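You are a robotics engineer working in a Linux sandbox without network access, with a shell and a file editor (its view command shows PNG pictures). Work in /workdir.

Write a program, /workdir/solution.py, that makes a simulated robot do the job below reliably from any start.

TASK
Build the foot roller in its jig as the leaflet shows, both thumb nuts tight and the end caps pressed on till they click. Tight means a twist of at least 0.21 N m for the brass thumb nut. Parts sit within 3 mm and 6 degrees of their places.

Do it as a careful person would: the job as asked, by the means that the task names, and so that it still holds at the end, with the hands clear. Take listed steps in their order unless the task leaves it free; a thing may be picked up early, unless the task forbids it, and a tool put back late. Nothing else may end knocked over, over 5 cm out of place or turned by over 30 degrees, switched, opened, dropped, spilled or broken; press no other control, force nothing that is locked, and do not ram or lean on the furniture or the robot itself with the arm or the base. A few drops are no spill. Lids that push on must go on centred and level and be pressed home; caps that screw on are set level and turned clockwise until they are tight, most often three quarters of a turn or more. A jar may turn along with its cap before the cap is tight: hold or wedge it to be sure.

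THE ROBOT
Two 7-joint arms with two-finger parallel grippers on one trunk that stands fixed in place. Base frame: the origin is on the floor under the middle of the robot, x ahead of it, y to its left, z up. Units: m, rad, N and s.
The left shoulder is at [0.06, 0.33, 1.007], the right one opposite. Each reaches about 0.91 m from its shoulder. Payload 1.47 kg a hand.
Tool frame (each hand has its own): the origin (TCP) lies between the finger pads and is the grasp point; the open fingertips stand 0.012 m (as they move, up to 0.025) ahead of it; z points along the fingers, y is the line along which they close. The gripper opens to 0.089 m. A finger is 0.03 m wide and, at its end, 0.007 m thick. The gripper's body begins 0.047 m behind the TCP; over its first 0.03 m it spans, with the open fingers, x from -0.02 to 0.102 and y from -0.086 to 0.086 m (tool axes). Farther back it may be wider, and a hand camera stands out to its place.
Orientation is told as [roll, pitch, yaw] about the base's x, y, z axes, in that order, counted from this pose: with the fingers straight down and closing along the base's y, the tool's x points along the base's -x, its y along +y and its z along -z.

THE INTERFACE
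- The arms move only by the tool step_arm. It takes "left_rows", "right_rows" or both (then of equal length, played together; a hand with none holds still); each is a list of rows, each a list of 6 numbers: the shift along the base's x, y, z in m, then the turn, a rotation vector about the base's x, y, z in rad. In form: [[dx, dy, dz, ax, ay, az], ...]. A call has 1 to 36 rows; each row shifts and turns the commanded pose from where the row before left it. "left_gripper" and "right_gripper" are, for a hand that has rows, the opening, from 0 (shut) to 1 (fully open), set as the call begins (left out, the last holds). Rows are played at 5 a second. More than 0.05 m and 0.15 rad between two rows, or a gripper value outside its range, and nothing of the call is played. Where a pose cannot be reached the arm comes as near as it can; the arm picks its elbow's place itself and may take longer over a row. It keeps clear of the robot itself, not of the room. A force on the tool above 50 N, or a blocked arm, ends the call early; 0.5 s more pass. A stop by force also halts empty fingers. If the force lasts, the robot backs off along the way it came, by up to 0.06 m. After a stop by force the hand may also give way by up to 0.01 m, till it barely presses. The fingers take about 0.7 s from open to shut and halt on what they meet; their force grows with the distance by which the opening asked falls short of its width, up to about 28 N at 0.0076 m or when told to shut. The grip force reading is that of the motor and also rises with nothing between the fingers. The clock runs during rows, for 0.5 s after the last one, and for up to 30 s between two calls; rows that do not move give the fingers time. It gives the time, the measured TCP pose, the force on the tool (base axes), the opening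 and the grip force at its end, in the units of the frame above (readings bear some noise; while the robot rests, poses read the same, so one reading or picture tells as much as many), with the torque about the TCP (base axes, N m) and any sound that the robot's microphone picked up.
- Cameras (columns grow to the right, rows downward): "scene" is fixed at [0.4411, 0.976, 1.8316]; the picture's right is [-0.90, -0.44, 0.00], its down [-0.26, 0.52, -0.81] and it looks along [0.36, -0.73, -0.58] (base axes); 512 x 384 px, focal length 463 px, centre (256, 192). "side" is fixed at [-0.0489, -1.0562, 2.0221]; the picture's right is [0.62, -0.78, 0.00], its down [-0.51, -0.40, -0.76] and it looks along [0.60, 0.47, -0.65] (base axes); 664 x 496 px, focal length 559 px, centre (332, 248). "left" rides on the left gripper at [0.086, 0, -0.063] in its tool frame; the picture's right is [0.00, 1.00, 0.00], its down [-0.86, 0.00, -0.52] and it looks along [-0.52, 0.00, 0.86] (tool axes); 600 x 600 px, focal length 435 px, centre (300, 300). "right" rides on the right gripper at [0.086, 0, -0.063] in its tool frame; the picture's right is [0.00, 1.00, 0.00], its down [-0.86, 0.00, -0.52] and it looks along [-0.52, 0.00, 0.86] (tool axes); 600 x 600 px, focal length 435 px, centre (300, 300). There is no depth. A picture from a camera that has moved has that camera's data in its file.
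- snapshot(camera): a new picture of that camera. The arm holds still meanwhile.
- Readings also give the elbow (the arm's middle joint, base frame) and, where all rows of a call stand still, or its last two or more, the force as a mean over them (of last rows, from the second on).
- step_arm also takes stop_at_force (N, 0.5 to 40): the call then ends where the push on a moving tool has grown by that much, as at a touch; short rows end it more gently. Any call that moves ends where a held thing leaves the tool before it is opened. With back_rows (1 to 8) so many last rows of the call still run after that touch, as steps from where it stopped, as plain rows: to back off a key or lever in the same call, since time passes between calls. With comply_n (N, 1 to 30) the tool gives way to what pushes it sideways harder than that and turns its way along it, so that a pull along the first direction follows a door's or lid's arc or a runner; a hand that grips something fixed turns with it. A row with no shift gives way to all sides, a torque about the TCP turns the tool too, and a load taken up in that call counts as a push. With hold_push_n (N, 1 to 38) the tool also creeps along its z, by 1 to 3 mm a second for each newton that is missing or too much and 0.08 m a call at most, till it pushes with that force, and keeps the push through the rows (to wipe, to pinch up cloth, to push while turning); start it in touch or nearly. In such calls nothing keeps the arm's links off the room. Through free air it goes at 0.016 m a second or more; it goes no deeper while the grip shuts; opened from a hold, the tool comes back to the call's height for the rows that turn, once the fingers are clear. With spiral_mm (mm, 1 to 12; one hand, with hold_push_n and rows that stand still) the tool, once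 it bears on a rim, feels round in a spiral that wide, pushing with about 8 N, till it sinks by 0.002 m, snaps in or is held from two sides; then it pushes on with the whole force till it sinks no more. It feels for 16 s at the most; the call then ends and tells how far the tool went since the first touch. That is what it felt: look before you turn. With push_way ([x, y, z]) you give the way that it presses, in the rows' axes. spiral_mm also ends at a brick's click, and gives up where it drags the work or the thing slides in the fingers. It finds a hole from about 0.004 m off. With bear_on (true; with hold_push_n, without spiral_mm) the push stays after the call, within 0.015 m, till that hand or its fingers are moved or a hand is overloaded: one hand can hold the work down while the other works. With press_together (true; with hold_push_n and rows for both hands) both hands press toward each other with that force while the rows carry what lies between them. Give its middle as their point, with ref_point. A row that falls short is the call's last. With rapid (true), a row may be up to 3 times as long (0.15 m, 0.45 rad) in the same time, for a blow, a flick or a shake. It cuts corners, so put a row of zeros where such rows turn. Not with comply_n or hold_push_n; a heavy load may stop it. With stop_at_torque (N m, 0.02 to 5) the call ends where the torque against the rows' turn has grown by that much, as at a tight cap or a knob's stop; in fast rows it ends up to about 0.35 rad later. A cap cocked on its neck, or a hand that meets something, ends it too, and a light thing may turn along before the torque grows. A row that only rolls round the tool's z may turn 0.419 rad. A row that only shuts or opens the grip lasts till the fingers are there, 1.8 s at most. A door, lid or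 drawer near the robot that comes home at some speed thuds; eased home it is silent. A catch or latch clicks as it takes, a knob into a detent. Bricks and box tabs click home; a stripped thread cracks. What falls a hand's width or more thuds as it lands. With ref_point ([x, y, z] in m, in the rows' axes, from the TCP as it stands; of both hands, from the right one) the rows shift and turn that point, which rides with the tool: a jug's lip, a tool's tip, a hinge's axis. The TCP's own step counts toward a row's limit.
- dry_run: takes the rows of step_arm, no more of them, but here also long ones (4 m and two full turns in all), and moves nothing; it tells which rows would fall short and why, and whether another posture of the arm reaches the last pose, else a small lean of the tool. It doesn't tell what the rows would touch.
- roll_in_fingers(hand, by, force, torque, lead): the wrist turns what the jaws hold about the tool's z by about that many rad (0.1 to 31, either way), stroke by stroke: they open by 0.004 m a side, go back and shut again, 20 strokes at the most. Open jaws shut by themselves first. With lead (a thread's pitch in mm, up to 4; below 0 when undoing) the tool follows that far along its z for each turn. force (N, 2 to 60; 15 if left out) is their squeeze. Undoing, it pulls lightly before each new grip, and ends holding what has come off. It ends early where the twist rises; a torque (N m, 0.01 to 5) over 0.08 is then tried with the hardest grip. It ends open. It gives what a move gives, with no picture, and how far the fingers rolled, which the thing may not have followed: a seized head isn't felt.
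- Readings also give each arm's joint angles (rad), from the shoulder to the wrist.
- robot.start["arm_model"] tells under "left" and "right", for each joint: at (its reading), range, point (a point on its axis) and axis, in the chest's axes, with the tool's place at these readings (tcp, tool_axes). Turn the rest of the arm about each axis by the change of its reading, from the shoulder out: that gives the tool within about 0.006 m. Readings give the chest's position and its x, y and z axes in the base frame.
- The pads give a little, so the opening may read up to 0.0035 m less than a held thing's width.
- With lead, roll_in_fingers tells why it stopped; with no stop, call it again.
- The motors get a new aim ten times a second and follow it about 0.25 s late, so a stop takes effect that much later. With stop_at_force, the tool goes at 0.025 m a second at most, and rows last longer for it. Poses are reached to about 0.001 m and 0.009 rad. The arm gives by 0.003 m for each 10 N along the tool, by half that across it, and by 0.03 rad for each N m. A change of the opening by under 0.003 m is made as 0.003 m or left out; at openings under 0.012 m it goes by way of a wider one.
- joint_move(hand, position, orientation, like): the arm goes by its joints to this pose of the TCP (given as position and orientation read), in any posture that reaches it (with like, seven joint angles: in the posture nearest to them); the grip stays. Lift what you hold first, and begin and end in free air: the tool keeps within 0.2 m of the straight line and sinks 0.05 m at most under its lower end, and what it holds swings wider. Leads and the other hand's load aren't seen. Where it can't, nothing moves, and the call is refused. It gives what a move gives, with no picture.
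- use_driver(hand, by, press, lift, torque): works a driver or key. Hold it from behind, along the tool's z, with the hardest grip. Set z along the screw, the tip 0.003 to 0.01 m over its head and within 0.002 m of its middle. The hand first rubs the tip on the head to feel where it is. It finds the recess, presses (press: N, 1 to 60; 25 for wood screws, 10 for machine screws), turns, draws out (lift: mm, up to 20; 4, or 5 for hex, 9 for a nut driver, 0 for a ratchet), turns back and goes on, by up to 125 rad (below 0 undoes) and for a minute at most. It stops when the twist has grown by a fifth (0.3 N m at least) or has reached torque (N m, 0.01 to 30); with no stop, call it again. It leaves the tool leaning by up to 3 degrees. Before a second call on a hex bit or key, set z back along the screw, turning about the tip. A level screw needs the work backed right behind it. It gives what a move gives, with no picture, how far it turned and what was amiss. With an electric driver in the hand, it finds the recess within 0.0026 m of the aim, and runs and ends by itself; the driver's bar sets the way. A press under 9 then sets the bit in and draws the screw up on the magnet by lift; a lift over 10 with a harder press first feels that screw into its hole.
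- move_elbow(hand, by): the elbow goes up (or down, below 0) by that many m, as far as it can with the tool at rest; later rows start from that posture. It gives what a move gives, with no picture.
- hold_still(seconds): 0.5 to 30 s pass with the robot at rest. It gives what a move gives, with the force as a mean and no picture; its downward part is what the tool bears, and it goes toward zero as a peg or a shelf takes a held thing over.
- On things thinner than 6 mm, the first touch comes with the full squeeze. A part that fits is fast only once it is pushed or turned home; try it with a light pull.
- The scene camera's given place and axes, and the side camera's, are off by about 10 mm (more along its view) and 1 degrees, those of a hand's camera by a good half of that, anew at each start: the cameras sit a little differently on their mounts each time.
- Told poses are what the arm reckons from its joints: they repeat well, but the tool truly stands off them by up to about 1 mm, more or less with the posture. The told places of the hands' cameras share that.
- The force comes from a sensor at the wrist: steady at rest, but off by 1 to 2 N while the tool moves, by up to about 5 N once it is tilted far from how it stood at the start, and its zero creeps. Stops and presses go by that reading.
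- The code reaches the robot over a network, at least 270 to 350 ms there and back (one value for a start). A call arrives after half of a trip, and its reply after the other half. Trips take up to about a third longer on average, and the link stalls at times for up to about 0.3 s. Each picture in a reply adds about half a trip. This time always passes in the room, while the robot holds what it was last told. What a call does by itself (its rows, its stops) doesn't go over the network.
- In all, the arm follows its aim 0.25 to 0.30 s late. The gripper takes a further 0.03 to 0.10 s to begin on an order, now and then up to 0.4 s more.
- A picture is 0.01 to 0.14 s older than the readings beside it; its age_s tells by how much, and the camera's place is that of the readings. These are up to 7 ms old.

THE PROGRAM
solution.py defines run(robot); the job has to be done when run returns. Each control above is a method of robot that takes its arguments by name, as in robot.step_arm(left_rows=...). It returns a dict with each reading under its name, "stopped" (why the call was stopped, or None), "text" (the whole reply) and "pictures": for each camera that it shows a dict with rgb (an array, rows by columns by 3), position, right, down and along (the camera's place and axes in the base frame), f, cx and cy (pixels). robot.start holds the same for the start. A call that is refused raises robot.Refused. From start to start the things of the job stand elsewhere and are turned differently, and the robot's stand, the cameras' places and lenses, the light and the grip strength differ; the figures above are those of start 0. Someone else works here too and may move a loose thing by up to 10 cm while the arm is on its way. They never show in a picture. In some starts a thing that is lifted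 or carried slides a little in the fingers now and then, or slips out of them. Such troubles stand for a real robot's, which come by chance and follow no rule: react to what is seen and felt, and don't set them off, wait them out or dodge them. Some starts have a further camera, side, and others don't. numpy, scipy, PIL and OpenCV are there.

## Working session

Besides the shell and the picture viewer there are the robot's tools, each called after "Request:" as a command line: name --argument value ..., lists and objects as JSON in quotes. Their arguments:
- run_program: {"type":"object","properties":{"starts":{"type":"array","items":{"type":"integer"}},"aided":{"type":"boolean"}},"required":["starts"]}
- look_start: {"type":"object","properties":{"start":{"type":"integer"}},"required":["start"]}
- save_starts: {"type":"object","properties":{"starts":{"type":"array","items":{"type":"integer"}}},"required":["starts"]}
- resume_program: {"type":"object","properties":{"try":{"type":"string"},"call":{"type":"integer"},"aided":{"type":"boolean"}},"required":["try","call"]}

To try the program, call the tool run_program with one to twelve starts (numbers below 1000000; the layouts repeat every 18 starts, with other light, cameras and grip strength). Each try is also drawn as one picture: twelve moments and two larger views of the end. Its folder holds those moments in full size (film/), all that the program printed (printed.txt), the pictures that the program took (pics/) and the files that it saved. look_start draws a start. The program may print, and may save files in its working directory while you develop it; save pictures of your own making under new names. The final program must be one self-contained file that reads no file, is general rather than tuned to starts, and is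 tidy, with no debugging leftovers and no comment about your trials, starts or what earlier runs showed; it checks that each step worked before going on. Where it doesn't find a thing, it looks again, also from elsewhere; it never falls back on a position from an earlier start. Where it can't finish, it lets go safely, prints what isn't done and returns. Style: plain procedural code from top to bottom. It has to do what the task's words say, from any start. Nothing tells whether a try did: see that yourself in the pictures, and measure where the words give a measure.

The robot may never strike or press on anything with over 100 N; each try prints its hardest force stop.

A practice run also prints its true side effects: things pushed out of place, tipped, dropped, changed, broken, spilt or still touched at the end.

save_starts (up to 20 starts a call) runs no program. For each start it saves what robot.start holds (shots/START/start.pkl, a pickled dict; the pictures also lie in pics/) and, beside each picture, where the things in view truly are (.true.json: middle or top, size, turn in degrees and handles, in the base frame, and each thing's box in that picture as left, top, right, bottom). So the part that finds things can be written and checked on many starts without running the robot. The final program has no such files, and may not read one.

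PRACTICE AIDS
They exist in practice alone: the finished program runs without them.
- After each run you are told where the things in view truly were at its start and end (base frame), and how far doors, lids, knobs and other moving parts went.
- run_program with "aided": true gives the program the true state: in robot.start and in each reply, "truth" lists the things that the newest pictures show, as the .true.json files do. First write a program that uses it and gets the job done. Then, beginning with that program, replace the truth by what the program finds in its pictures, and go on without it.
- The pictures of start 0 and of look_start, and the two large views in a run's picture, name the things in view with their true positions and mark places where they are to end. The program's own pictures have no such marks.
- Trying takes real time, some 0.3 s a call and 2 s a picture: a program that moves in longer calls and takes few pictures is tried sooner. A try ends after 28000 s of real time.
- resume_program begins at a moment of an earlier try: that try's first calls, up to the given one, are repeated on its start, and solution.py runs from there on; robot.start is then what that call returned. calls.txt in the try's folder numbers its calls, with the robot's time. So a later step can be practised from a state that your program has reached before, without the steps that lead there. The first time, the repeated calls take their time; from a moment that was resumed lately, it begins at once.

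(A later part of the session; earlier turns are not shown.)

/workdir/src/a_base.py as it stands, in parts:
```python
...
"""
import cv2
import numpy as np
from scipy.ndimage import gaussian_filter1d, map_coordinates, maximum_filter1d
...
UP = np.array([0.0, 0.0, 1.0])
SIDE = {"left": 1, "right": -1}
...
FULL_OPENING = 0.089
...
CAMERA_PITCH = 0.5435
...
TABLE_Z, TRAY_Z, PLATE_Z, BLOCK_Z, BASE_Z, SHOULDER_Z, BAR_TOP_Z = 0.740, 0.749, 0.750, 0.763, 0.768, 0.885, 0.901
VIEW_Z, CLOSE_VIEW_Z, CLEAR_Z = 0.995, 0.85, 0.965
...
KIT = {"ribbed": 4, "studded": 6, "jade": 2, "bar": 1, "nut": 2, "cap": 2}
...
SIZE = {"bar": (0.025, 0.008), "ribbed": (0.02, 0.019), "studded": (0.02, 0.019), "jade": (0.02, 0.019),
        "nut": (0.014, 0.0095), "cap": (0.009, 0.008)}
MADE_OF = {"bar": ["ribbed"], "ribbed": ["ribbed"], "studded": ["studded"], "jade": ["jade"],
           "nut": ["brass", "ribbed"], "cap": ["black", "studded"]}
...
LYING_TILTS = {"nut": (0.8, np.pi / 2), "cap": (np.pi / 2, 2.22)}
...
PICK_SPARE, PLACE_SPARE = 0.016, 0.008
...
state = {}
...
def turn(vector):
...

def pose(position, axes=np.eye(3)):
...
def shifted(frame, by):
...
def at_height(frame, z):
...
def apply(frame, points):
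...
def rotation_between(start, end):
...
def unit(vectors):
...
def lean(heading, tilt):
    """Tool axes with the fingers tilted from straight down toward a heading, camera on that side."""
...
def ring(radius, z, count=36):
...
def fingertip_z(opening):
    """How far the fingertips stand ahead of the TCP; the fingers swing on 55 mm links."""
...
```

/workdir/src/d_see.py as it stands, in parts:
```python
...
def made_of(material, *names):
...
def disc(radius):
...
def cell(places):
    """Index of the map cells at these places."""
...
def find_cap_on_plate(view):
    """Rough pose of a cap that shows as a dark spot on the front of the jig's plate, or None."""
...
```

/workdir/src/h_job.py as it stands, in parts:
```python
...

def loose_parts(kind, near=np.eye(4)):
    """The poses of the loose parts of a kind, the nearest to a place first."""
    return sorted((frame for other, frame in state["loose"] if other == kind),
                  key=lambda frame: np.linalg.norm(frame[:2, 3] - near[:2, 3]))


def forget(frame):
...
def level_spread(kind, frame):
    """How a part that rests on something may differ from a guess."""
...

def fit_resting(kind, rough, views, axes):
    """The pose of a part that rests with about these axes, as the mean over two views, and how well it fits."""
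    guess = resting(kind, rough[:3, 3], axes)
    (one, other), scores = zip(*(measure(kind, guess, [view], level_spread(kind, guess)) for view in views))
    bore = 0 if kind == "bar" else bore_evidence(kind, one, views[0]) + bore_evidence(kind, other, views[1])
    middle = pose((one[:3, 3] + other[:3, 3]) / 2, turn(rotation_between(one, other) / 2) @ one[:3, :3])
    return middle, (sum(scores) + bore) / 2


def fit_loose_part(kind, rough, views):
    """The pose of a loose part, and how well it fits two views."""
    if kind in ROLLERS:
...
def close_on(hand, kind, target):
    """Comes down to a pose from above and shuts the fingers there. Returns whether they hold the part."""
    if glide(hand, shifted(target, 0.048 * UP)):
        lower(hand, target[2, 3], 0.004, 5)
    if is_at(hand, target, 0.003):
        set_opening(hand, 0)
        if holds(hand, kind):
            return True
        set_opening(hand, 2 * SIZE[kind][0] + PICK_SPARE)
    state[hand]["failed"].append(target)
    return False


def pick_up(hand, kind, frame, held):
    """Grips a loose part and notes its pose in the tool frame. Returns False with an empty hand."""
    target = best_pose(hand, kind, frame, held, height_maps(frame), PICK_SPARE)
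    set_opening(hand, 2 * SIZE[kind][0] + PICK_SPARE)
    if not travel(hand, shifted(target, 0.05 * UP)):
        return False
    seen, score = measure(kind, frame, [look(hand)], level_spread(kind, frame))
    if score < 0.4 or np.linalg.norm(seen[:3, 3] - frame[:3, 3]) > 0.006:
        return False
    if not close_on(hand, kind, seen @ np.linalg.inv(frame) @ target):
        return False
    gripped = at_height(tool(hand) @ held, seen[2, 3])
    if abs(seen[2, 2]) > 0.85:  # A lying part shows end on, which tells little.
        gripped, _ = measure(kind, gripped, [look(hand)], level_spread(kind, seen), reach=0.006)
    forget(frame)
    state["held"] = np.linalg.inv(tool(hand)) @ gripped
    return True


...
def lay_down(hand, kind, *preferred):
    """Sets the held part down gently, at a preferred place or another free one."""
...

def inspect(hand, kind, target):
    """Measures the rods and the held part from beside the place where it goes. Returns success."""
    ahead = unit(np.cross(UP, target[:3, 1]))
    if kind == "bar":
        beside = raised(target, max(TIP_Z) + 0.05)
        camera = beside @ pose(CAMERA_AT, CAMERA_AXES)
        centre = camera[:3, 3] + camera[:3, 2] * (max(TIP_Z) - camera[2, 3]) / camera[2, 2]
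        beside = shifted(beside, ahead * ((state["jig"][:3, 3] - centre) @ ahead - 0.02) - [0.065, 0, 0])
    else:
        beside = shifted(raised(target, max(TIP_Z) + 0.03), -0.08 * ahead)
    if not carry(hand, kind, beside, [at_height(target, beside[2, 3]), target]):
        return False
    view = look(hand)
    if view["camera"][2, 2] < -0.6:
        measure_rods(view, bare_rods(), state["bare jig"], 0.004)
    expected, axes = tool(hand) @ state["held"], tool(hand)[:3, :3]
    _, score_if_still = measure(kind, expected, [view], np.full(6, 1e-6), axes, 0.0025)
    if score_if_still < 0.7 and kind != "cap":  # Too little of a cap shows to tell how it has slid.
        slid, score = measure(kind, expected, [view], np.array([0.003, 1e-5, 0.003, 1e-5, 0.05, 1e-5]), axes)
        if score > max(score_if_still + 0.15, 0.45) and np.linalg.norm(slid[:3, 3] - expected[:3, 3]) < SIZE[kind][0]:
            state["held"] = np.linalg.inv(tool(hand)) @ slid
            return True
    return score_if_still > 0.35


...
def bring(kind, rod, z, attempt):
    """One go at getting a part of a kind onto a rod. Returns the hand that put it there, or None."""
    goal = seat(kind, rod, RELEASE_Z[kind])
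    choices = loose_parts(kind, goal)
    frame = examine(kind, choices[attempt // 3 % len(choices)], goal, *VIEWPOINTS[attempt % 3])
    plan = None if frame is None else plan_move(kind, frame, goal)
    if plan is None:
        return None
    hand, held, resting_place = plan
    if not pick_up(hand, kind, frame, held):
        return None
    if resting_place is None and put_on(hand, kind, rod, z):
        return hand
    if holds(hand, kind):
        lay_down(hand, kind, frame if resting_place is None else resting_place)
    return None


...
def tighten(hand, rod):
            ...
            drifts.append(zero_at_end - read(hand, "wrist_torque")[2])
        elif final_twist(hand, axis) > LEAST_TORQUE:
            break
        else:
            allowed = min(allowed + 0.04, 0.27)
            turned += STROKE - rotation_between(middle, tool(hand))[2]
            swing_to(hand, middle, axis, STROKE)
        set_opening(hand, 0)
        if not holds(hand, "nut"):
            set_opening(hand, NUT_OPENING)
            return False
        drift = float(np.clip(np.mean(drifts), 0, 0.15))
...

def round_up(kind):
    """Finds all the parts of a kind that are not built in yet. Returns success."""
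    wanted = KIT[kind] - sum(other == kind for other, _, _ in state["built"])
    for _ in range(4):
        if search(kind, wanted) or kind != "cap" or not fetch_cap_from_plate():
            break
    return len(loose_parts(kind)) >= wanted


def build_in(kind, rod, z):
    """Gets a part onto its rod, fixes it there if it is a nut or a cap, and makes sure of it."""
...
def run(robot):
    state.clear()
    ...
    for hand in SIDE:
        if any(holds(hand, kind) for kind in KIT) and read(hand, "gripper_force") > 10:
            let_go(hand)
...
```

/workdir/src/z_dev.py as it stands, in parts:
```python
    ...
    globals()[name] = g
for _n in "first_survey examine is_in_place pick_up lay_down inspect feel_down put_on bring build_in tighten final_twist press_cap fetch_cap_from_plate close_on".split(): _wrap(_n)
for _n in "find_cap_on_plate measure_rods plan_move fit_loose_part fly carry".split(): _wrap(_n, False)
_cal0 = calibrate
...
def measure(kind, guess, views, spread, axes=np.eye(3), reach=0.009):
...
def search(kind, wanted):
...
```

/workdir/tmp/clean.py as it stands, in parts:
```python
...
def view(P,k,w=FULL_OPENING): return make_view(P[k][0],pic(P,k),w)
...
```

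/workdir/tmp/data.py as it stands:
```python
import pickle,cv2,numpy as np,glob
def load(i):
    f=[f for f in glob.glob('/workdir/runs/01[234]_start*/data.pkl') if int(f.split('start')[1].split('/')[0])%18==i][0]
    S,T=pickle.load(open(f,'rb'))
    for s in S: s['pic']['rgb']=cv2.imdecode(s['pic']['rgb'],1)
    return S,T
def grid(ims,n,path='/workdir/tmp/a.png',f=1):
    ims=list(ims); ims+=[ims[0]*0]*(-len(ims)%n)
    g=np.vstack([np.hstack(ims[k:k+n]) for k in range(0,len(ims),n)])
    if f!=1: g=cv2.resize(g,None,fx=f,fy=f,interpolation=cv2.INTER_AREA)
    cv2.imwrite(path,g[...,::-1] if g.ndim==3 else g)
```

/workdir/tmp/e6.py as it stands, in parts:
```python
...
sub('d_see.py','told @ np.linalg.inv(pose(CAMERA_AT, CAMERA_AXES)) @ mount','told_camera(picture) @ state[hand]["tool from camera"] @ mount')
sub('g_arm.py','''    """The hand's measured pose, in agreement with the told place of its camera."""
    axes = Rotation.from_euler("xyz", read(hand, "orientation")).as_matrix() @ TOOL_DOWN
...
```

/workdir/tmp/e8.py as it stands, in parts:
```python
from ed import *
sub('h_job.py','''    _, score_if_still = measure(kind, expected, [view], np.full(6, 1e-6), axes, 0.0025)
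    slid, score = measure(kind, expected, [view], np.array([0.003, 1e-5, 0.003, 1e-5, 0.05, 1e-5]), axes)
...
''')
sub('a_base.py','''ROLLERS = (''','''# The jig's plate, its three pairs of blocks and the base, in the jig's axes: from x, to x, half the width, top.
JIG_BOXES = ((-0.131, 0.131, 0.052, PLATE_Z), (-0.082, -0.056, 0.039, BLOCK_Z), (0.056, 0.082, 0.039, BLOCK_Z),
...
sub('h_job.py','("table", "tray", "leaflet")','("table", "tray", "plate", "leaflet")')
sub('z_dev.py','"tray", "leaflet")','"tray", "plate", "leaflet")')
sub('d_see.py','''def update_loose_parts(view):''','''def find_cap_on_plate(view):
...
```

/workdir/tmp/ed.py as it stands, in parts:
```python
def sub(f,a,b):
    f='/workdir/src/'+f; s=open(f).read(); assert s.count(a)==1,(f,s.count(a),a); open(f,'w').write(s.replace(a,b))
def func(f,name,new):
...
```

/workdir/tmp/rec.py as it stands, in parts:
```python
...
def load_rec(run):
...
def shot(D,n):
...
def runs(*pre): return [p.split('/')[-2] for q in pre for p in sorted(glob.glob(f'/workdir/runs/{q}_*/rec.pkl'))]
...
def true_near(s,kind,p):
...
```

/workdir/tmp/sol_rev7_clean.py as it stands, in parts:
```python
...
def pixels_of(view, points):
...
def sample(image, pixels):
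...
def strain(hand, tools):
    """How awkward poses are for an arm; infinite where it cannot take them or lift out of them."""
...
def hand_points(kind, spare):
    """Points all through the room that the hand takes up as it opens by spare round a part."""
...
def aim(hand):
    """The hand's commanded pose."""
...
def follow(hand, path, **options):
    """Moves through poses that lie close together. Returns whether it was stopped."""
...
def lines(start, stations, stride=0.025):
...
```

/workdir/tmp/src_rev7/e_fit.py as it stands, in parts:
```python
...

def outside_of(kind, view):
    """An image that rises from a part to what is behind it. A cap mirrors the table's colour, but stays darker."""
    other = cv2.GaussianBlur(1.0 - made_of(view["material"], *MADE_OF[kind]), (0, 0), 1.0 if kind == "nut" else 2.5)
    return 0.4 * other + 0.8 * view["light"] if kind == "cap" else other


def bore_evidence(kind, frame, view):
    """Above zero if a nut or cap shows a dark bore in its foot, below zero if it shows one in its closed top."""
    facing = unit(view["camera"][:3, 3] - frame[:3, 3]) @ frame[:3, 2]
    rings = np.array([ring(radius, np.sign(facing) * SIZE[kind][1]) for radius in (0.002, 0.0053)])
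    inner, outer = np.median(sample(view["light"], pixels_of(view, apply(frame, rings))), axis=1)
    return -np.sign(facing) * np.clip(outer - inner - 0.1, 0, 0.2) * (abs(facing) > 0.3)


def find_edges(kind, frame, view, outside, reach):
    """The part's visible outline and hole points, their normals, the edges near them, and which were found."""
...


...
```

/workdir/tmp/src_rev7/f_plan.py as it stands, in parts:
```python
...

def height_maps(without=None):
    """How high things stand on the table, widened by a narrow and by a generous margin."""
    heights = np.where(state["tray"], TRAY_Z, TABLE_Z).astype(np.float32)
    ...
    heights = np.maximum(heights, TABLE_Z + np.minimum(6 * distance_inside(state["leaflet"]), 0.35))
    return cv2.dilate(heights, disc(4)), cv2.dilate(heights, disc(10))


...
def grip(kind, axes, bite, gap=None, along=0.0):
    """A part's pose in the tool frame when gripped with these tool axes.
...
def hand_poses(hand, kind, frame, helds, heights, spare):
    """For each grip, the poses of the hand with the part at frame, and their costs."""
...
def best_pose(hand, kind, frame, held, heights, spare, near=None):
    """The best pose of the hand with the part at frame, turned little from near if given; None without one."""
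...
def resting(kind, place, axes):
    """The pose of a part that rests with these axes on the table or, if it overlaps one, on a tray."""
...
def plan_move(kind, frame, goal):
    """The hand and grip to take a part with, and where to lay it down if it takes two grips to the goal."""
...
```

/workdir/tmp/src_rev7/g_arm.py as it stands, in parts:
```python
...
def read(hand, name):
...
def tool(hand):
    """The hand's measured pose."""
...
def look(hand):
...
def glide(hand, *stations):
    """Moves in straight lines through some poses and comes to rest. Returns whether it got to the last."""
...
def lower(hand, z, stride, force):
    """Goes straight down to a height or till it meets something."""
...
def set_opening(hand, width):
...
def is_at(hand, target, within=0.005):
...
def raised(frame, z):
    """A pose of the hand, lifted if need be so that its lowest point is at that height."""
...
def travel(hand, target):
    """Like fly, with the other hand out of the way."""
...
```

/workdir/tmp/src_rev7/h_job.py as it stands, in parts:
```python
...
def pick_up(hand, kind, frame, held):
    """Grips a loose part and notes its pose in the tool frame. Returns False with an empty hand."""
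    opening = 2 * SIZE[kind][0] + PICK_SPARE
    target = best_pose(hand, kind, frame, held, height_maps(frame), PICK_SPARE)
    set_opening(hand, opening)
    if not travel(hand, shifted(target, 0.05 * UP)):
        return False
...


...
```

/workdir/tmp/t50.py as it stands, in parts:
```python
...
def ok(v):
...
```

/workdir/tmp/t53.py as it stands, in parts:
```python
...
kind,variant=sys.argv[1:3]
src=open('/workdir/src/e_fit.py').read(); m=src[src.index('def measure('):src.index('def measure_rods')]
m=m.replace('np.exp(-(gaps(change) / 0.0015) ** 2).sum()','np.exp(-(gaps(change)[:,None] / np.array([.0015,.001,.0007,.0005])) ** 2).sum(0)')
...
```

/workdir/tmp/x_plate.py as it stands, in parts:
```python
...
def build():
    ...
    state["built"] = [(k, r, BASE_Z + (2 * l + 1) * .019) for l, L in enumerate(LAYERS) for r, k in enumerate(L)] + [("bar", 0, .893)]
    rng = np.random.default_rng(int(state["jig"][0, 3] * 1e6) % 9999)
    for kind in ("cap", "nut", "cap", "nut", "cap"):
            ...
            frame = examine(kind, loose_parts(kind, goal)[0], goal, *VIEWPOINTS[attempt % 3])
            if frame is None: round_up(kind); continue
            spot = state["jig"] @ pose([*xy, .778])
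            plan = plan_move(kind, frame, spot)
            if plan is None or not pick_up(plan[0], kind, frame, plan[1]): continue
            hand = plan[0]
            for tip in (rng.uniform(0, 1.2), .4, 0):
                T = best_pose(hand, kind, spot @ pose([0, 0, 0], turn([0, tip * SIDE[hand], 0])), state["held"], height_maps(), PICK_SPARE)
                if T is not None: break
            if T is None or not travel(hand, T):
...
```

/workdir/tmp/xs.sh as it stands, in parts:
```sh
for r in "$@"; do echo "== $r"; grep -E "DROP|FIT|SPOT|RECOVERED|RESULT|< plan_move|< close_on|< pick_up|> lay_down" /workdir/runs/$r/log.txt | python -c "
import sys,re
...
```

View /workdir/tmp/a.png

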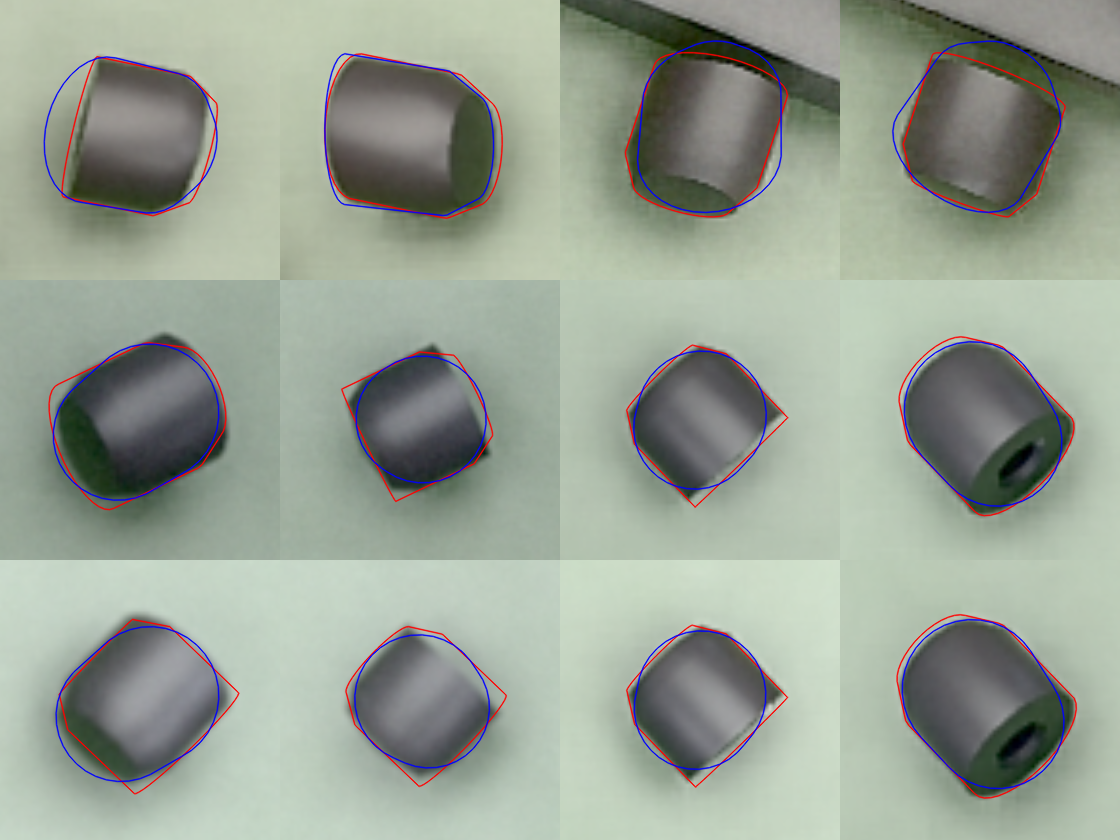

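```bash
cd /workdir/tmp && grep -h -A12 '"black end cap"' ../shots/0/pics/*scene.true.json | tr -d ' \n' | cut -c1-400; echo; cat > t56.py <<'EOF'
from rec import *
O=pickle.load(open('post_cap_o.pkl','rb')); out=[]; last=None
def sheen(frame,view):
    facing=ring(1,0)@frame[:3,:3].T@unit(view['camera'][:3,3]-frame[:3,3])>.6
    if facing.sum()<7: return np.zeros(2)
    rings=np.array([ring(.0087,z)[facing] for z in np.linspace(-.005,.003,5)])
    light=sample(view['light'],pixels_of(view,apply(frame,rings)))
    return np.array([light.mean(0).std(),light.std(0).mean()])
for run,n,t,fits in O:
    if run!=last: D=load_rec(run); last=run
    V=[shot(D,k)['view'] for k in (n,n+1)]
    out.append(np.array([(sheen(f[0],V[0])+sheen(f[0],V[1]))/2 for f in fits]))
for k in (0,1):
  for a,b in ((0,0),(.5,1),(1,1),(1,2),(1,3)):
    bad=[];marg=[[],[]];ch=0
    for (run,n,t,fits),E in zip(O,out):
        tl=np.degrees(np.arccos(np.clip([f[0][2,2] for f in fits],-1,1))); s0=np.array([f[1][k]+.04*f[0][2,2]**3 for f in fits]); sc=s0+E@[a,-b]; i=sc.argmax(); ok=abs(tl-t['tilt'])<20
        ch+=ok[i] and ok[s0.argmax()] and fits[i][0][:3,2]@fits[s0.argmax()][0][:3,2]<.9
        if not ok[i]: bad.append('%s/%d:%d>%d'%(run[1:3]+run[8:],n,t['tilt'],tl[i]))
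        else: marg[int(t['tilt']>3)].append(sc[ok].max()-sc[~ok].max())
    print(k,a,b,np.percentile(marg[0],[0,5,50]).round(2),np.percentile(marg[1],[0,5,50]).round(2),'axis changed',ch,*bad)
EOF
python t56.py
```

```text
{"time_s":0.0,"things":[{"name":"ribbedroller","centre":[0.648,0.2,0.768],"size":[0.04,0.038,0.038],"yaw":-81.0,"tilt":0,"foot_top_z":[0.749,0.787],"box":[299,320,315,339]},{"name":"studdedroller","centre":[0.734,0.142,0.768],"size":[0.04,0.038,0.038],"yaw":-81.0,"tilt":0,"foot_top_z":[0.749,0.787],"box":[279,295,293,313]},{"name":"studdedroller","centre":[0.678,-0.541,0.768],"size":[0.04,0.038,0.

0 0 0 [0.11 0.11 0.14] [0.01 0.03 0.14] axis changed 0 25t2/14:87>127 25t2/16:87>127 25t2/18:87>127 25t2/20:87>127 25t2/22:87>127 25t2/24:87>127 25t4/38:90>0 25t7/19:90>0 25t7/43:90>0 25t7/45:90>0
0 0.5 1 [0.11 0.11 0.14] [0.04 0.06 0.22] axis changed 3 25t2/24:87>127 25t7/43:90>0
0 1 1 [0.05 0.06 0.13] [0.02 0.11 0.34] axis changed 3
0 1 2 [0.11 0.11 0.14] [0.03 0.12 0.31] axis changed 3
0 1 3 [0.11 0.11 0.14] [0.02 0.07 0.25] axis changed 3
1 0 0 [0.14 0.15 0.2 ] [0.02 0.04 0.16] axis changed 0 18t13/40:87>127 25t2/16:87>127 25t2/18:87>127 25t2/20:87>127 25t2/22:87>127 25t2/24:87>127 25t4/38:90>0 25t7/43:90>0
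1 0.5 1 [0.14 0.15 0.2 ] [0.01 0.07 0.28] axis changed 3 25t7/43:90>0
1 1 1 [0.12 0.14 0.18] [0.05 0.15 0.35] axis changed 3
1 1 2 [0.14 0.15 0.2 ] [0.05 0.15 0.35] axis changed 3
1 1 3 [0.14 0.15 0.2 ] [0.02 0.12 0.31] axis changed 3
```

```bash
cd /workdir/tmp && cat > e9.py <<'EOF'
from ed import *
import re
func('e_fit.py','outside_of','''
def outside_of(kind, view):
    """An image that rises from a part to what is behind it.

    A nut's face may look like wood, but its rim does not; a cap mirrors the table's colour, but stays darker.
    """
    other = 1.0 - made_of(view["material"], *MADE_OF[kind])
    if kind == "nut":
        return cv2.GaussianBlur(other + 0.4 * made_of(view["material"], "ribbed"), (0, 0), 1.0)
    other = cv2.GaussianBlur(other, (0, 0), 2.5)
    return 0.4 * other + 0.8 * view["light"] if kind == "cap" else other
''')
sub('e_fit.py','def find_edges(','''def sheen_evidence(frame, view):
    """Above zero if the light on a cap's side runs in bands along its axis."""
    facing = ring(1, 0) @ frame[:3, :3].T @ unit(view["camera"][:3, 3] - frame[:3, 3]) > 0.6
    if facing.sum() < 7:
        return 0
    side = np.array([ring(SIZE["cap"][0], z)[facing] for z in np.linspace(-0.005, 0.003, 5)])
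    light = sample(view["light"], pixels_of(view, apply(frame, side)))
    return light.mean(0).std() - 2 * light.std(0).mean()


def find_edges(''')
func('h_job.py','fit_resting','''
def fit_resting(kind, rough, views, axes):
    """The pose of a part that rests with about these axes, as the mean over two views, and how well it fits."""
    guess = resting(kind, rough[:3, 3], axes)
    (one, other), scores = zip(*(measure(kind, guess, [view], level_spread(kind, guess)) for view in views))
    total = sum(scores)
    for frame, view in zip((one, other), views):
        total += 0 if kind == "bar" else bore_evidence(kind, frame, view)
        total += sheen_evidence(frame, view) if kind == "cap" else 0
    return pose((one[:3, 3] + other[:3, 3]) / 2, turn(rotation_between(one, other) / 2) @ one[:3, :3]), total / 2
''')
sub('h_job.py','''        if score > max(score_if_still + 0.15, 0.45) and np.linalg.norm(slid[:3, 3] - expected[:3, 3]) < SIZE[kind][0]:
''','''        slide = slid[:3, 3] - expected[:3, 3]
        if score > max(score_if_still + 0.15, 0.45) and np.linalg.norm(slide) < SIZE[kind][0] and slide[2] < 0.003:
''')
sub('f_plan.py','''def height_maps(without=None):
    """How high things stand on the table, widened by a narrow and by a generous margin."""''','''def height_maps(without=None, margin=4):
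    """How high things stand on the table, widened by a narrow margin (mm) and by a generous one."""''')
sub('f_plan.py','cv2.dilate(heights, disc(4))','cv2.dilate(heights, disc(margin))')
s=open('/workdir/src/f_plan.py').read()
s+='''

def plan_pinch(kind, frame):
    """A hand, its pose and its spare opening to catch a part that is hemmed in, by any side. None without one."""
    upright, heights = resting(kind, frame[:3, 3], np.eye(3)), height_maps(frame, 2)
    options = []
    for bite in (0.012, 0.008, 0.005, 0.0025, 0):
        for gap in (0.0025, 0.007):
            helds = np.array([grip(kind, lean(0, tilt), bite, gap) for tilt in (0.55, 0.7, 0.85, 0.93)])
            for spare in (PICK_SPARE, 0.01):
                for hand in SIDE:
                    tools, costs = hand_poses(hand, kind, upright, helds, heights, spare)
                    target = tools.reshape(-1, 4, 4)[costs.argmin()]
                    options.append((costs.min() + 600 * (gap - bite - spare), hand, target, spare))
    cost, *plan = min(options, key=lambda option: option[0])
    return plan if np.isfinite(cost) else None
'''
open('/workdir/src/f_plan.py','w').write(s)
func('g_arm.py','holds','''
def holds(hand):
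    """Whether the fingers squeeze something."""
    return read(hand, "width") > 0.008 and read(hand, "gripper_force") > 10


def spans(hand, kind):
    """Whether the fingers are as far apart as a part is wide."""
    return abs(read(hand, "width") - 2 * SIZE[kind][0]) < 0.004
''')
func('h_job.py','close_on','''
def close_on(hand, target, opening, kind=None):
    """Comes down to a pose and shuts the fingers. Returns whether they hold something, of a kind's width if given."""
    if glide(hand, shifted(target, 0.048 * UP)):
        lower(hand, target[2, 3], 0.004, 5)
    if is_at(hand, target, 0.003):
        set_opening(hand, 0)
        if holds(hand) and (kind is None or spans(hand, kind)):
            return True
        set_opening(hand, opening)
    state[hand]["failed"].append(target)
    return False
''')
sub('h_job.py','''    target = best_pose(hand, kind, frame, held, height_maps(frame), PICK_SPARE)
    set_opening(hand, 2 * SIZE[kind][0] + PICK_SPARE)
''','''    opening = 2 * SIZE[kind][0] + PICK_SPARE
    target = best_pose(hand, kind, frame, held, height_maps(frame), PICK_SPARE)
    set_opening(hand, opening)
''')
sub('h_job.py','close_on(hand, kind, seen @ np.linalg.inv(frame) @ target)','close_on(hand, seen @ np.linalg.inv(frame) @ target, opening, kind)')
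func('h_job.py','fetch_cap_from_plate','')
sub('h_job.py','def inspect(','''def move_into_open(kind, frame):
    """Tries to pinch a part that gives no proper grip where it lies, and to lay it on the free table."""
    plan = plan_pinch(kind, frame)
    if plan is None:
        return
    hand, target, spare = plan
    opening = 2 * SIZE[kind][0] + spare
    set_opening(hand, opening)
    if travel(hand, raised(target, CLEAR_Z)) and close_on(hand, target, opening):
        forget(frame)
        state["held"] = np.linalg.inv(tool(hand)) @ resting(kind, frame[:3, 3], np.eye(3))
        lay_down(hand, kind)


def inspect(''')
sub('h_job.py','def loose_parts(kind, near','''def search_plate():
    """Looks straight down on the front of the jig's plate. Returns the rough pose of a cap there, or None."""
    hand = "right"
    set_opening(hand, FULL_OPENING)
    travel(hand, pose(state["jig"][:3, 3] + [-0.11, 0, VIEW_Z], lean(0, CAMERA_PITCH)))
    return find_cap_on_plate(look(hand))


def loose_parts(kind, near''')
func('h_job.py','round_up','''
def round_up(kind):
    """Finds all the parts of a kind that are not built in yet. Returns success."""
    wanted = KIT[kind] - sum(other == kind for other, _, _ in state["built"])
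    for _ in range(4):
        if search(kind, wanted) or kind != "cap" or (frame := search_plate()) is None:
            break
        move_into_open(kind, frame)
    return len(loose_parts(kind)) >= wanted
''')
sub('h_job.py','''    plan = None if frame is None else plan_move(kind, frame, goal)
    if plan is None:
        return None
    hand, held, resting_place''','''    if frame is None:
        return None
    plan = plan_move(kind, frame, goal)
    if plan is None:
        if attempt % 3 and kind != "bar":
            move_into_open(kind, frame)
        return None
    hand, held, resting_place''')
sub('h_job.py','if not holds(hand, "nut"):','if not spans(hand, "nut"):')
sub('h_job.py','if any(holds(hand, kind) for kind in KIT) and read(hand, "gripper_force") > 10:','if holds(hand):')
for f in ('g_arm.py','h_job.py'):
    s=open('/workdir/src/'+f).read().replace('holds(hand, kind)','holds(hand)'); open('/workdir/src/'+f,'w').write(s)
sub('z_dev.py','fetch_cap_from_plate close_on','move_into_open close_on')
sub('z_dev.py','measure_rods plan_move','measure_rods plan_pinch plan_move')
EOF
python e9.py; cat > t57.py <<'EOF'
# grip force readings when holding / when open
import glob,re,numpy as np
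H=[];Op=[]
for f in sorted(glob.glob('/workdir/runs/0[12]*/log.txt')):
    g={}
    for l in open(f):
        m=re.search(r'\. #\d+ (\w) \w+ \d+ (g[\d.]+)? .* w ([\d.]+) ([\d.]+)',l)
        if not m: continue
        if m[2]: g[m[1]]=float(m[2][1:])
        w,F=float(m[3]),float(m[4]); a=g.get(m[1],.089)
        if w>.008: (H if a<w-.006 else Op).append((F,f.split('/')[-2],l.strip()[:170]))
H.sort();Op.sort()
print(len(H),len(Op)); [print(x) for x in H[:6]]; print(np.percentile([h[0] for h in H],[.1,1,5,50])); [print(x) for x in Op[-6:]]
EOF
python t57.py
```

```text
12979 18334
(2.7, '022_start121', '820.4           . #393 r step_ 24  0.6868 -0.2981 0.9385 e(72.1 -198.1 -52.4) F [-0.4, 0.0, -0.5] Tz -0.02 w 0.0184 2.7 [-0.4  0.6  0.5  1.4  0.1  1.2 -1.6] STOP in row 1')
(21.8, '020_start80', '383.6         . #191 r step_ 3  0.7279 -0.1269 0.9231 e(0.7 0.1 0.1) F [-0.5, 0.9, -1.3] Tz -0.07 w 0.0381 21.8')
(21.9, '020_start80', '382.0         . #190 r step_ 26  0.7290 -0.1266 0.9200 e(0.6 0.4 9.0) F [-1.1, 0.6, -1.4] Tz -0.08 w 0.0381 21.9 [-0.5  0.7  0.8  1.6  0.1  0.5 -1. ] STOP in row 25 (righ')
(22.1, '020_start80', '387.1       . #193 r step_ 3  0.7281 -0.1268 0.9000 e(0.9 0.2 0.8) F [-0.5, 1.1, -1.1] Tz -0.08 w 0.0381 22.1')
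(22.2, '016_start69', '464.7       . #233 r step_ 11  0.7294 -0.1198 0.9006 e(-0.6 -1.7 33.1) F [0.4, -2.1, -2.0] Tz -0.04 w 0.0384 22.2 STOP in row 5 (right hand): force')
(22.2, '020_start80', '385.6         . #192 r step_ 6  0.7277 -0.1269 0.9114 e(0.5 0.1 0.4) F [-0.6, 0.9, -1.2] Tz -0.1 w 0.0381 22.2')
[22.8978 23.4    23.8    27.8   ]
(0.4, '018_start10', '246.6   . #111 l step_ 1 g0.0342 0.5046 0.0195 0.7678 e(0.3 -0.0 0.0) F [0.0, 0.2, 0.3] Tz 0.01 w 0.0339 0.4')
(0.4, '022_start117', '1130.2     . #556 r step_ 11  0.6786 -0.2699 0.9319 e(-0.4 -0.8 0.5) F [1.2, 0.9, 0.5] Tz 0.01 w 0.0358 0.4')
(0.5, '016_start65', '974.2     . #585 r step_ 1 g0.0360 0.6802 -0.1314 0.9313 e(-0.3 -0.9 0.0) F [0.3, -2.1, -0.1] Tz 0.21 w 0.0365 0.5')
(0.5, '020_start80', '1253.2     . #606 r step_ 1 g0.0360 0.7294 -0.1688 0.9320 e(-0.2 0.7 0.1) F [-0.4, 0.6, -0.6] Tz -0.01 w 0.0357 0.5')
(0.5, '020_start80', '1441.2     . #690 r step_ 1 g0.0360 0.7291 -0.1683 0.9320 e(-0.5 1.2 0.1) F [-0.2, 0.7, 0.2] Tz 0.01 w 0.036 0.5')
(0.8, '020_start80', '1475.8       . #718 r step_ 1 g0.0360 0.7293 -0.1704 0.9319 e(-0.3 -0.4 -0.0) F [-0.4, 0.0, -0.5] Tz -0.07 w 0.036 0.8')
```

```bash
cd /workdir/tmp && python - <<'EOF'
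from ed import *
sub('h_job.py','''    if glide(hand, shifted(target, 0.048 * UP)):
        lower''','''    if glide(hand, at_height(target, aim(hand)[2, 3] - 0.002)):
        lower''')
sub('h_job.py','''    if travel(hand, raised(target, CLEAR_Z)) and close_on(hand, target, opening):''','''    if travel(hand, raised(target, BAR_TOP_Z + 0.03)) and close_on(hand, target, opening):''')
sub('h_job.py','''np.eye(3))
        lay_down(hand, kind)
''','''np.eye(3))
        glide(hand, shifted(target, -0.025 * target[:3, 2]))
        lay_down(hand, kind)
''')
s=open('x_plate.py').read().replace('holds(hand, kind)','holds(hand)').replace('.778]','rng.choice([.77, .778])]').replace('> 800','> 900').replace('* 1e6) % 9999','* 1e6) % 9999 + 1')
open('x_plate.py','w').write(s)
EOF
sed -i 's/< plan_move|/< plan_move|< plan_pinch|/; s/    if .lay_down. in l/    if "plan_pinch" in l: l="pinch:"+("NONE" if "= None" in l else l[-14:])\n&/' xs.sh; sed -i "s/\"plan_pinch\" in l: l=\"pinch:\"+(\"NONE\" if \"= None\" in l/'plan_pinch' in l: l='pinch:'+('NONE' if '= None' in l/" xs.sh
cat > t58.py <<'EOF'
# replays: (1) pinch plans where no plan was found; (2) nut measures at pick and inspect
from rec import *
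for run in runs('025'):
    D=load_rec(run); seen=[]
    for n in sorted(D[1])[-1:]:
        r=D[1][n]; state.update(jig=r[6],built=r[7],loose=r[8])
        for h in SIDE: state[h]['failed']=[]
        L=[(k,F) for k,F in r[8] if k in LYING_TILTS and np.linalg.norm(F[:2,3]-r[6][:2,3])<.13]
        L+=[('cap',r[6]@pose([x,y,.757])) for x,y in ((.09,.043),(-.03,.034),(.047,.035),(-.115,.03))]+[('nut',r[6]@pose([0,.039,.7585])),('jade',r[6]@pose([0,.046,.768]))]
        for k,F in L:
            t=time.time(); p=plan_pinch(k,F)
            print(k,apply(np.linalg.inv(r[6]),F[:3,3])[:2],p and (p[0][0],p[2],'d%.1f'%(1e3*(fingertip_z(2*SIZE[k][0])-apply(np.linalg.inv(p[1]),F[:3,3])[2]))),end='; ')
    print('%.1fs'%(time.time()-t))
A=[]
for run in runs('018','019','020','022','025'):
    D=load_rec(run); M=[r for r in D[0] if r[0]=='measure' and r[1]=='nut']
    for a,b in zip(M,M[1:]):
        if np.all(a[4]==1e-6) and a[3]==b[3]:
            s=shot(D,a[3][0]); _,s0=measure('nut',a[2],[s['view']],*a[4:7]); S,s1=measure('nut',b[2],[s['view']],*b[4:7]); t=true_near(s,'nut',a[2][:3,3])
            A.append((a[7][1],s0))
            if s0<.7: print(run,a[3],'%.2f %.2f -> %.2f %.2f'%(a[7][1],b[7][1],s0,s1),((S-a[2])[:3,3]*1e3).round(1),t and ((t['centre']-a[2][:3,3])*1e3).round(1))
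print(np.percentile(A,[0,5,20,50],axis=0).T)
EOF
python t58.py
```

```text
nut [0.031 0.076] ('r', 0.016, 'd9.9'); cap [-0.04   0.095] ('r', 0.016, 'd8.7'); cap [0.09  0.043] ('r', 0.016, 'd-1.4'); cap [-0.03   0.034] None; cap [0.047 0.035] None; cap [-0.115  0.03 ] ('r', 0.016, 'd0.5'); nut [0.    0.039] None; jade [0.    0.046] None; 0.5s
cap [-0.032  0.091] ('l', 0.016, 'd8.9'); nut [0.115 0.041] ('l', 0.016, 'd2.0'); cap [0.09  0.043] None; cap [-0.03   0.034] None; cap [0.047 0.035] None; cap [-0.115  0.03 ] ('r', 0.016, 'd-2.8'); nut [0.    0.039] ('r', 0.016, 'd-5.1'); jade [0.    0.046] ('r', 0.016, 'd5.7'); 0.5s
nut [0.024 0.048] ('r', 0.016, 'd4.7'); cap [0.023 0.085] ('r', 0.016, 'd8.7'); cap [0.09  0.043] ('l', 0.016, 'd-2.5'); cap [-0.03   0.034] None; cap [0.047 0.035] None; cap [-0.115  0.03 ] ('r', 0.016, 'd1.0'); nut [0.    0.039] None; jade [0.    0.046] None; 0.7s
cap [0.09  0.043] ('r', 0.016, 'd-0.9'); cap [-0.03   0.034] None; cap [0.047 0.035] None; cap [-0.115  0.03 ] ('r', 0.016, 'd-0.9'); nut [0.    0.039] ('r', 0.016, 'd-3.2'); jade [0.    0.046] ('r', 0.016, 'd7.6'); 0.6s
nut [-0.016  0.067] ('r', 0.016, 'd10.1'); cap [0.09  0.043] ('l', 0.016, 'd-1.2'); cap [-0.03   0.034] None; cap [0.047 0.035] None; cap [-0.115  0.03 ] ('r', 0.016, 'd0.7'); nut [0.    0.039] None; jade [0.    0.046] None; 0.5s
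nut [-0.004  0.043] ('r', 0.016, 'd-2.5'); cap [0.09  0.043] ('l', 0.016, 'd-2.3'); cap [-0.03   0.034] None; cap [0.047 0.035] None; cap [-0.115  0.03 ] ('r', 0.016, 'd-0.4'); nut [0.    0.039] None; jade [0.    0.046] ('r', 0.016, 'd2.6'); 0.7s
018_start10 [29] 0.68 0.69 -> 0.42 0.68 [ 2.  -1.1 -1.8] [ 0.9 -0.   2.3]
018_start13 [22] 0.56 0.61 -> 0.53 0.66 [-0.7  1.3  5.5] [2.4 0.2 2.3]
019_start74 [89] 0.93 0.95 -> 0.65 0.76 [-0.9  0.5 -6.3] [ 1.6 -0.   0.4]
020_start100 [96] 0.97 0.98 -> 0.69 0.85 [-0.1  0.2 -2.4] [ 1.9  0.3 -0.1]
020_start95 [103] 0.93 0.95 -> 0.66 0.79 [-1.1  0.3 -5. ] [0.3 0.1 0. ]
025_start0 [60] 0.26 0.63 -> 0.63 0.87 [ 1.6  0.4 -2.1] [1.5 0.2 1.1]
[[0.265 0.512 0.712 0.917]
 [0.423 0.664 0.815 0.865]]
```

```bash
cd /workdir/tmp && python - <<'EOF'
from ed import *
func('h_job.py','close_on','''
def close_on(hand, stations, opening, kind=None):
    """Feels its way down through some poses and shuts the fingers at the last.

    Returns whether they hold something there, and if a kind is given, something of that width.
    """
    if glide(hand, at_height(stations[0], aim(hand)[2, 3] - 0.002)):
        follow(hand, lines(aim(hand), stations, 0.004), stop_at_force=5)
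    if is_at(hand, stations[-1], 0.003):
        set_opening(hand, 0)
        if holds(hand) and (kind is None or spans(hand, kind)):
            return True
        set_opening(hand, opening)
    state[hand]["failed"].append(stations[-1])
    return False
''')
sub('h_job.py','close_on(hand, seen @ np.linalg.inv(frame) @ target,','close_on(hand, [seen @ np.linalg.inv(frame) @ target],')
func('h_job.py','move_into_open','''
def move_into_open(kind, frame):
    """Tries to pinch a part that gives no proper grip where it lies, and to lay it on the free table."""
    plan = plan_pinch(kind, frame, 3) or plan_pinch(kind, frame, 0)
    if plan is None:
        return
    hand, target, spare = plan
    opening, drawn_back = 2 * SIZE[kind][0] + spare, shifted(target, -0.02 * target[:3, 2])
    set_opening(hand, opening)
    if travel(hand, raised(drawn_back, BAR_TOP_Z + 0.03)) and close_on(hand, [drawn_back, target], opening):
        forget(frame)
        state["held"] = np.linalg.inv(target) @ resting(kind, frame[:3, 3], np.eye(3))
    if is_at(hand, target, 0.02):
        glide(hand, drawn_back)
    if holds(hand):
        lay_down(hand, kind)
''')
func('f_plan.py','plan_pinch','''
def plan_pinch(kind, frame, margin):
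    """A hand, its pose and its spare opening to catch a part that is hemmed in, by any side. None without one."""
    upright, heights = resting(kind, frame[:3, 3], np.eye(3)), height_maps(frame, margin)
    options = []
    for bite, gap, spare, hand in product((0.01, 0.005, 0.002, 0, -0.002), (0.002, 0.007), (PICK_SPARE, 0.01), SIDE):
        helds = np.array([grip(kind, lean(0, tilt), bite, gap) for tilt in (0.55, 0.7, 0.85, 0.93)])
        tools, costs = hand_poses(hand, kind, upright, helds, heights, spare)
        options.append((costs.min() + 600 * (gap - bite - spare), hand, tools.reshape(-1, 4, 4)[costs.argmin()], spare))
    cost, *plan = min(options, key=lambda option: option[0])
    return plan if np.isfinite(cost) else None
''')
sub('a_base.py','import cv2\n','from itertools import product\n\nimport cv2\n')
sub('e_fit.py','other + 0.4 * made_of','other + 0.25 * made_of')
EOF
python t58.py
```

```text
Traceback (most recent call last):
  File "/workdir/tmp/t58.py", line 11, in <module>
    t=time.time(); p=plan_pinch(k,F)
                     ~~~~~~~~~~^^^^^
TypeError: plan_pinch() missing 1 required positional argument: 'margin'
```

```bash
cd /workdir/tmp && sed -i 's/p=plan_pinch(k,F)/p=plan_pinch(k,F,3) or plan_pinch(k,F,0)/' t58.py && python t58.py
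```

```text
nut [0.031 0.076] ('r', 0.016, 'd9.1'); cap [-0.04   0.095] ('r', 0.016, 'd8.2'); cap [0.09  0.043] ('r', 0.016, 'd-3.0'); cap [-0.03   0.034] ('r', 0.016, 'd-5.6'); cap [0.047 0.035] ('r', 0.016, 'd-7.3'); cap [-0.115  0.03 ] ('r', 0.016, 'd-1.1'); nut [0.    0.039] ('r', 0.016, 'd-3.2'); jade [0.    0.046] ('r', 0.016, 'd0.8'); 1.1s
cap [-0.032  0.091] ('l', 0.016, 'd8.1'); nut [0.115 0.041] ('l', 0.016, 'd0.7'); cap [0.09  0.043] None; cap [-0.03   0.034] ('r', 0.016, 'd-7.3'); cap [0.047 0.035] None; cap [-0.115  0.03 ] ('r', 0.016, 'd-2.8'); nut [0.    0.039] ('r', 0.016, 'd-5.1'); jade [0.    0.046] ('r', 0.016, 'd3.8'); 0.6s
nut [0.024 0.048] ('r', 0.016, 'd3.7'); cap [0.023 0.085] ('r', 0.016, 'd8.2'); cap [0.09  0.043] ('l', 0.016, 'd-2.5'); cap [-0.03   0.034] ('r', 0.016, 'd-5.1'); cap [0.047 0.035] None; cap [-0.115  0.03 ] ('r', 0.016, 'd-0.6'); nut [0.    0.039] None; jade [0.    0.046] None; 1.5s
cap [0.09  0.043] ('r', 0.016, 'd-2.5'); cap [-0.03   0.034] ('r', 0.016, 'd-5.1'); cap [0.047 0.035] ('r', 0.016, 'd-8.1'); cap [-0.115  0.03 ] ('r', 0.016, 'd-0.6'); nut [0.    0.039] ('r', 0.016, 'd-2.9'); jade [0.    0.046] ('r', 0.016, 'd6.0'); 0.7s
nut [-0.016  0.067] ('r', 0.016, 'd9.1'); cap [0.09  0.043] ('l', 0.016, 'd-2.8'); cap [-0.03   0.034] None; cap [0.047 0.035] ('l', 0.016, 'd-8.4'); cap [-0.115  0.03 ] ('r', 0.016, 'd-0.9'); nut [0.    0.039] None; jade [0.    0.046] None; 1.3s
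nut [-0.004  0.043] ('r', 0.016, 'd-2.5'); cap [0.09  0.043] ('l', 0.016, 'd-4.3'); cap [-0.03   0.034] None; cap [0.047 0.035] None; cap [-0.115  0.03 ] ('r', 0.016, 'd-2.3'); nut [0.    0.039] None; jade [0.    0.046] ('r', 0.016, 'd7.4'); 1.7s
018_start10 [29] 0.68 0.69 -> 0.39 0.69 [ 1.9 -1.1 -1.7] [ 0.9 -0.   2.3]
018_start13 [22] 0.56 0.61 -> 0.48 0.69 [-0.9  1.8  6.2] [2.4 0.2 2.3]
019_start74 [89] 0.93 0.95 -> 0.67 0.88 [-0.1  0.1 -3.1] [ 1.6 -0.   0.4]
020_start100 [96] 0.97 0.98 -> 0.69 0.85 [-0.1  0.1 -2.2] [ 1.9  0.3 -0.1]
020_start95 [103] 0.93 0.95 -> 0.66 0.76 [-1.1  0.3 -5. ] [0.3 0.1 0. ]
025_start0 [60] 0.26 0.63 -> 0.61 0.64 [-1.  -0.3 15. ] [1.5 0.2 1.1]
[[0.265 0.512 0.712 0.917]
 [0.387 0.676 0.815 0.882]]
```

```bash
cd /workdir/tmp && cat > t59.py <<'EOF'
from rec import *
import dev
D=load_rec('025_start5'); r=D[1][max(D[1])]; state.update(jig=r[6],built=r[7],loose=[]); print(r[6])
for h in SIDE: state[h]['failed']=[]
for k,y in (('cap',.034),('nut',.039)):
  F=resting(k,(r[6]@pose([-.03,y,0]))[:3,3],np.eye(3)); H=height_maps(None,0)[0]
  for t in (.85,.93,1.0):
    T=F@np.linalg.inv(grip(k,lean(0,t),0,.002)); p=hand_points(k,.016); q=apply(T,p); bad=q[:,2]-H[cell(q)]<.0012; j=apply(np.linalg.inv(r[6]),q)
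    print(k,t,strain('right',T),bad.sum(),p[bad][:2],j[bad][:2],'min y low/high',j[j[:,2]<.8,1].min(),j[j[:,2]>.8,1].min())
o0=dev.outside_of; A=[]
for run in runs('018','019','020','022','025'):
    D=load_rec(run); M=[r for r in D[0] if r[0]=='measure' and r[1]=='nut']
    for a,b in zip(M,M[1:]):
        if np.all(a[4]==1e-6) and a[3]==b[3]:
            s=shot(D,a[3][0]); o=[]
            for g in (0,.25,.4):
                dev.outside_of=lambda k,v: cv2.GaussianBlur(1.0-made_of(v['material'],'brass')-(1-g)*made_of(v['material'],'ribbed'),(0,0),1.0)
                o.append(measure('nut',a[2],[s['view']],*a[4:7])[1])
            A.append(o)
            if min(o)<.7: print(run,a[3],np.round(o,2))
print(np.percentile(A,[0,5,20,50],axis=0).T)
EOF
python t59.py
```

```text
[[-0.007 -1.     0.     0.73 ]
 [ 1.    -0.007  0.     0.   ]
 [ 0.     0.     1.    -0.001]
 [ 0.     0.     0.     1.   ]]
cap 0.85 0.08199517417268265 42 [[0.016 0.009 0.025]
 [0.016 0.017 0.025]] [[-0.039  0.024  0.775]
 [-0.047  0.024  0.775]] min y low/high 0.023278751254922403 0.015232593417998652
cap 0.93 0.08228768186157545 8 [[0.016 0.009 0.025]
 [0.016 0.017 0.025]] [[-0.039  0.024  0.777]
 [-0.047  0.025  0.777]] min y low/high 0.02427311528641596 0.02569824422316458
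cap 1.0 inf 6 [[0.016 0.009 0.025]
 [0.016 0.017 0.025]] [[-0.039  0.025  0.778]
 [-0.047  0.025  0.778]] min y low/high 0.025193601201126903 0.03489977989173543
nut 0.85 0.08310495567787975 12 [[ 0.11   0.    -0.047]
 [ 0.11   0.01  -0.047]] [[-0.03   0.02   0.893]
 [-0.04   0.02   0.893]] min y low/high 0.02824505161740465 0.02006149751226538
nut 0.93 0.0834004668275844 0 [] [] min y low/high 0.029239415648898315 0.03051568403804472
nut 1.0 inf 0 [] [] min y low/high 0.03015990156360926 0.03970814406667078
018_start0 [19] [0.69 0.84 0.82]
018_start0 [24] [0.52 0.9  0.9 ]
018_start0 [29] [0.53 0.91 0.9 ]
018_start1 [19] [0.67 0.8  0.83]
018_start1 [26] [0.67 0.75 0.76]
018_start1 [35] [0.63 0.81 0.83]
018_start10 [29] [0.31 0.39 0.42]
018_start13 [22] [0.45 0.48 0.53]
018_start13 [35] [0.58 0.75 0.78]
018_start4 [17] [0.53 0.87 0.89]
018_start7 [22] [0.57 0.88 0.86]
019_start74 [89] [0.7  0.67 0.65]
020_start100 [96] [0.69 0.69 0.69]
020_start80 [114] [0.56 0.7  0.8 ]
020_start95 [103] [0.65 0.66 0.66]
025_start0 [37] [0.51 0.91 0.91]
025_start0 [56] [0.33 0.71 0.71]
025_start0 [60] [0.26 0.61 0.63]
025_start0 [64] [0.38 0.82 0.81]
025_start2 [39] [0.61 0.76 0.8 ]
025_start4 [37] [0.51 0.82 0.84]
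[[0.265 0.47  0.676 0.883]
 [0.387 0.676 0.815 0.882]
 [0.423 0.664 0.815 0.865]]
```

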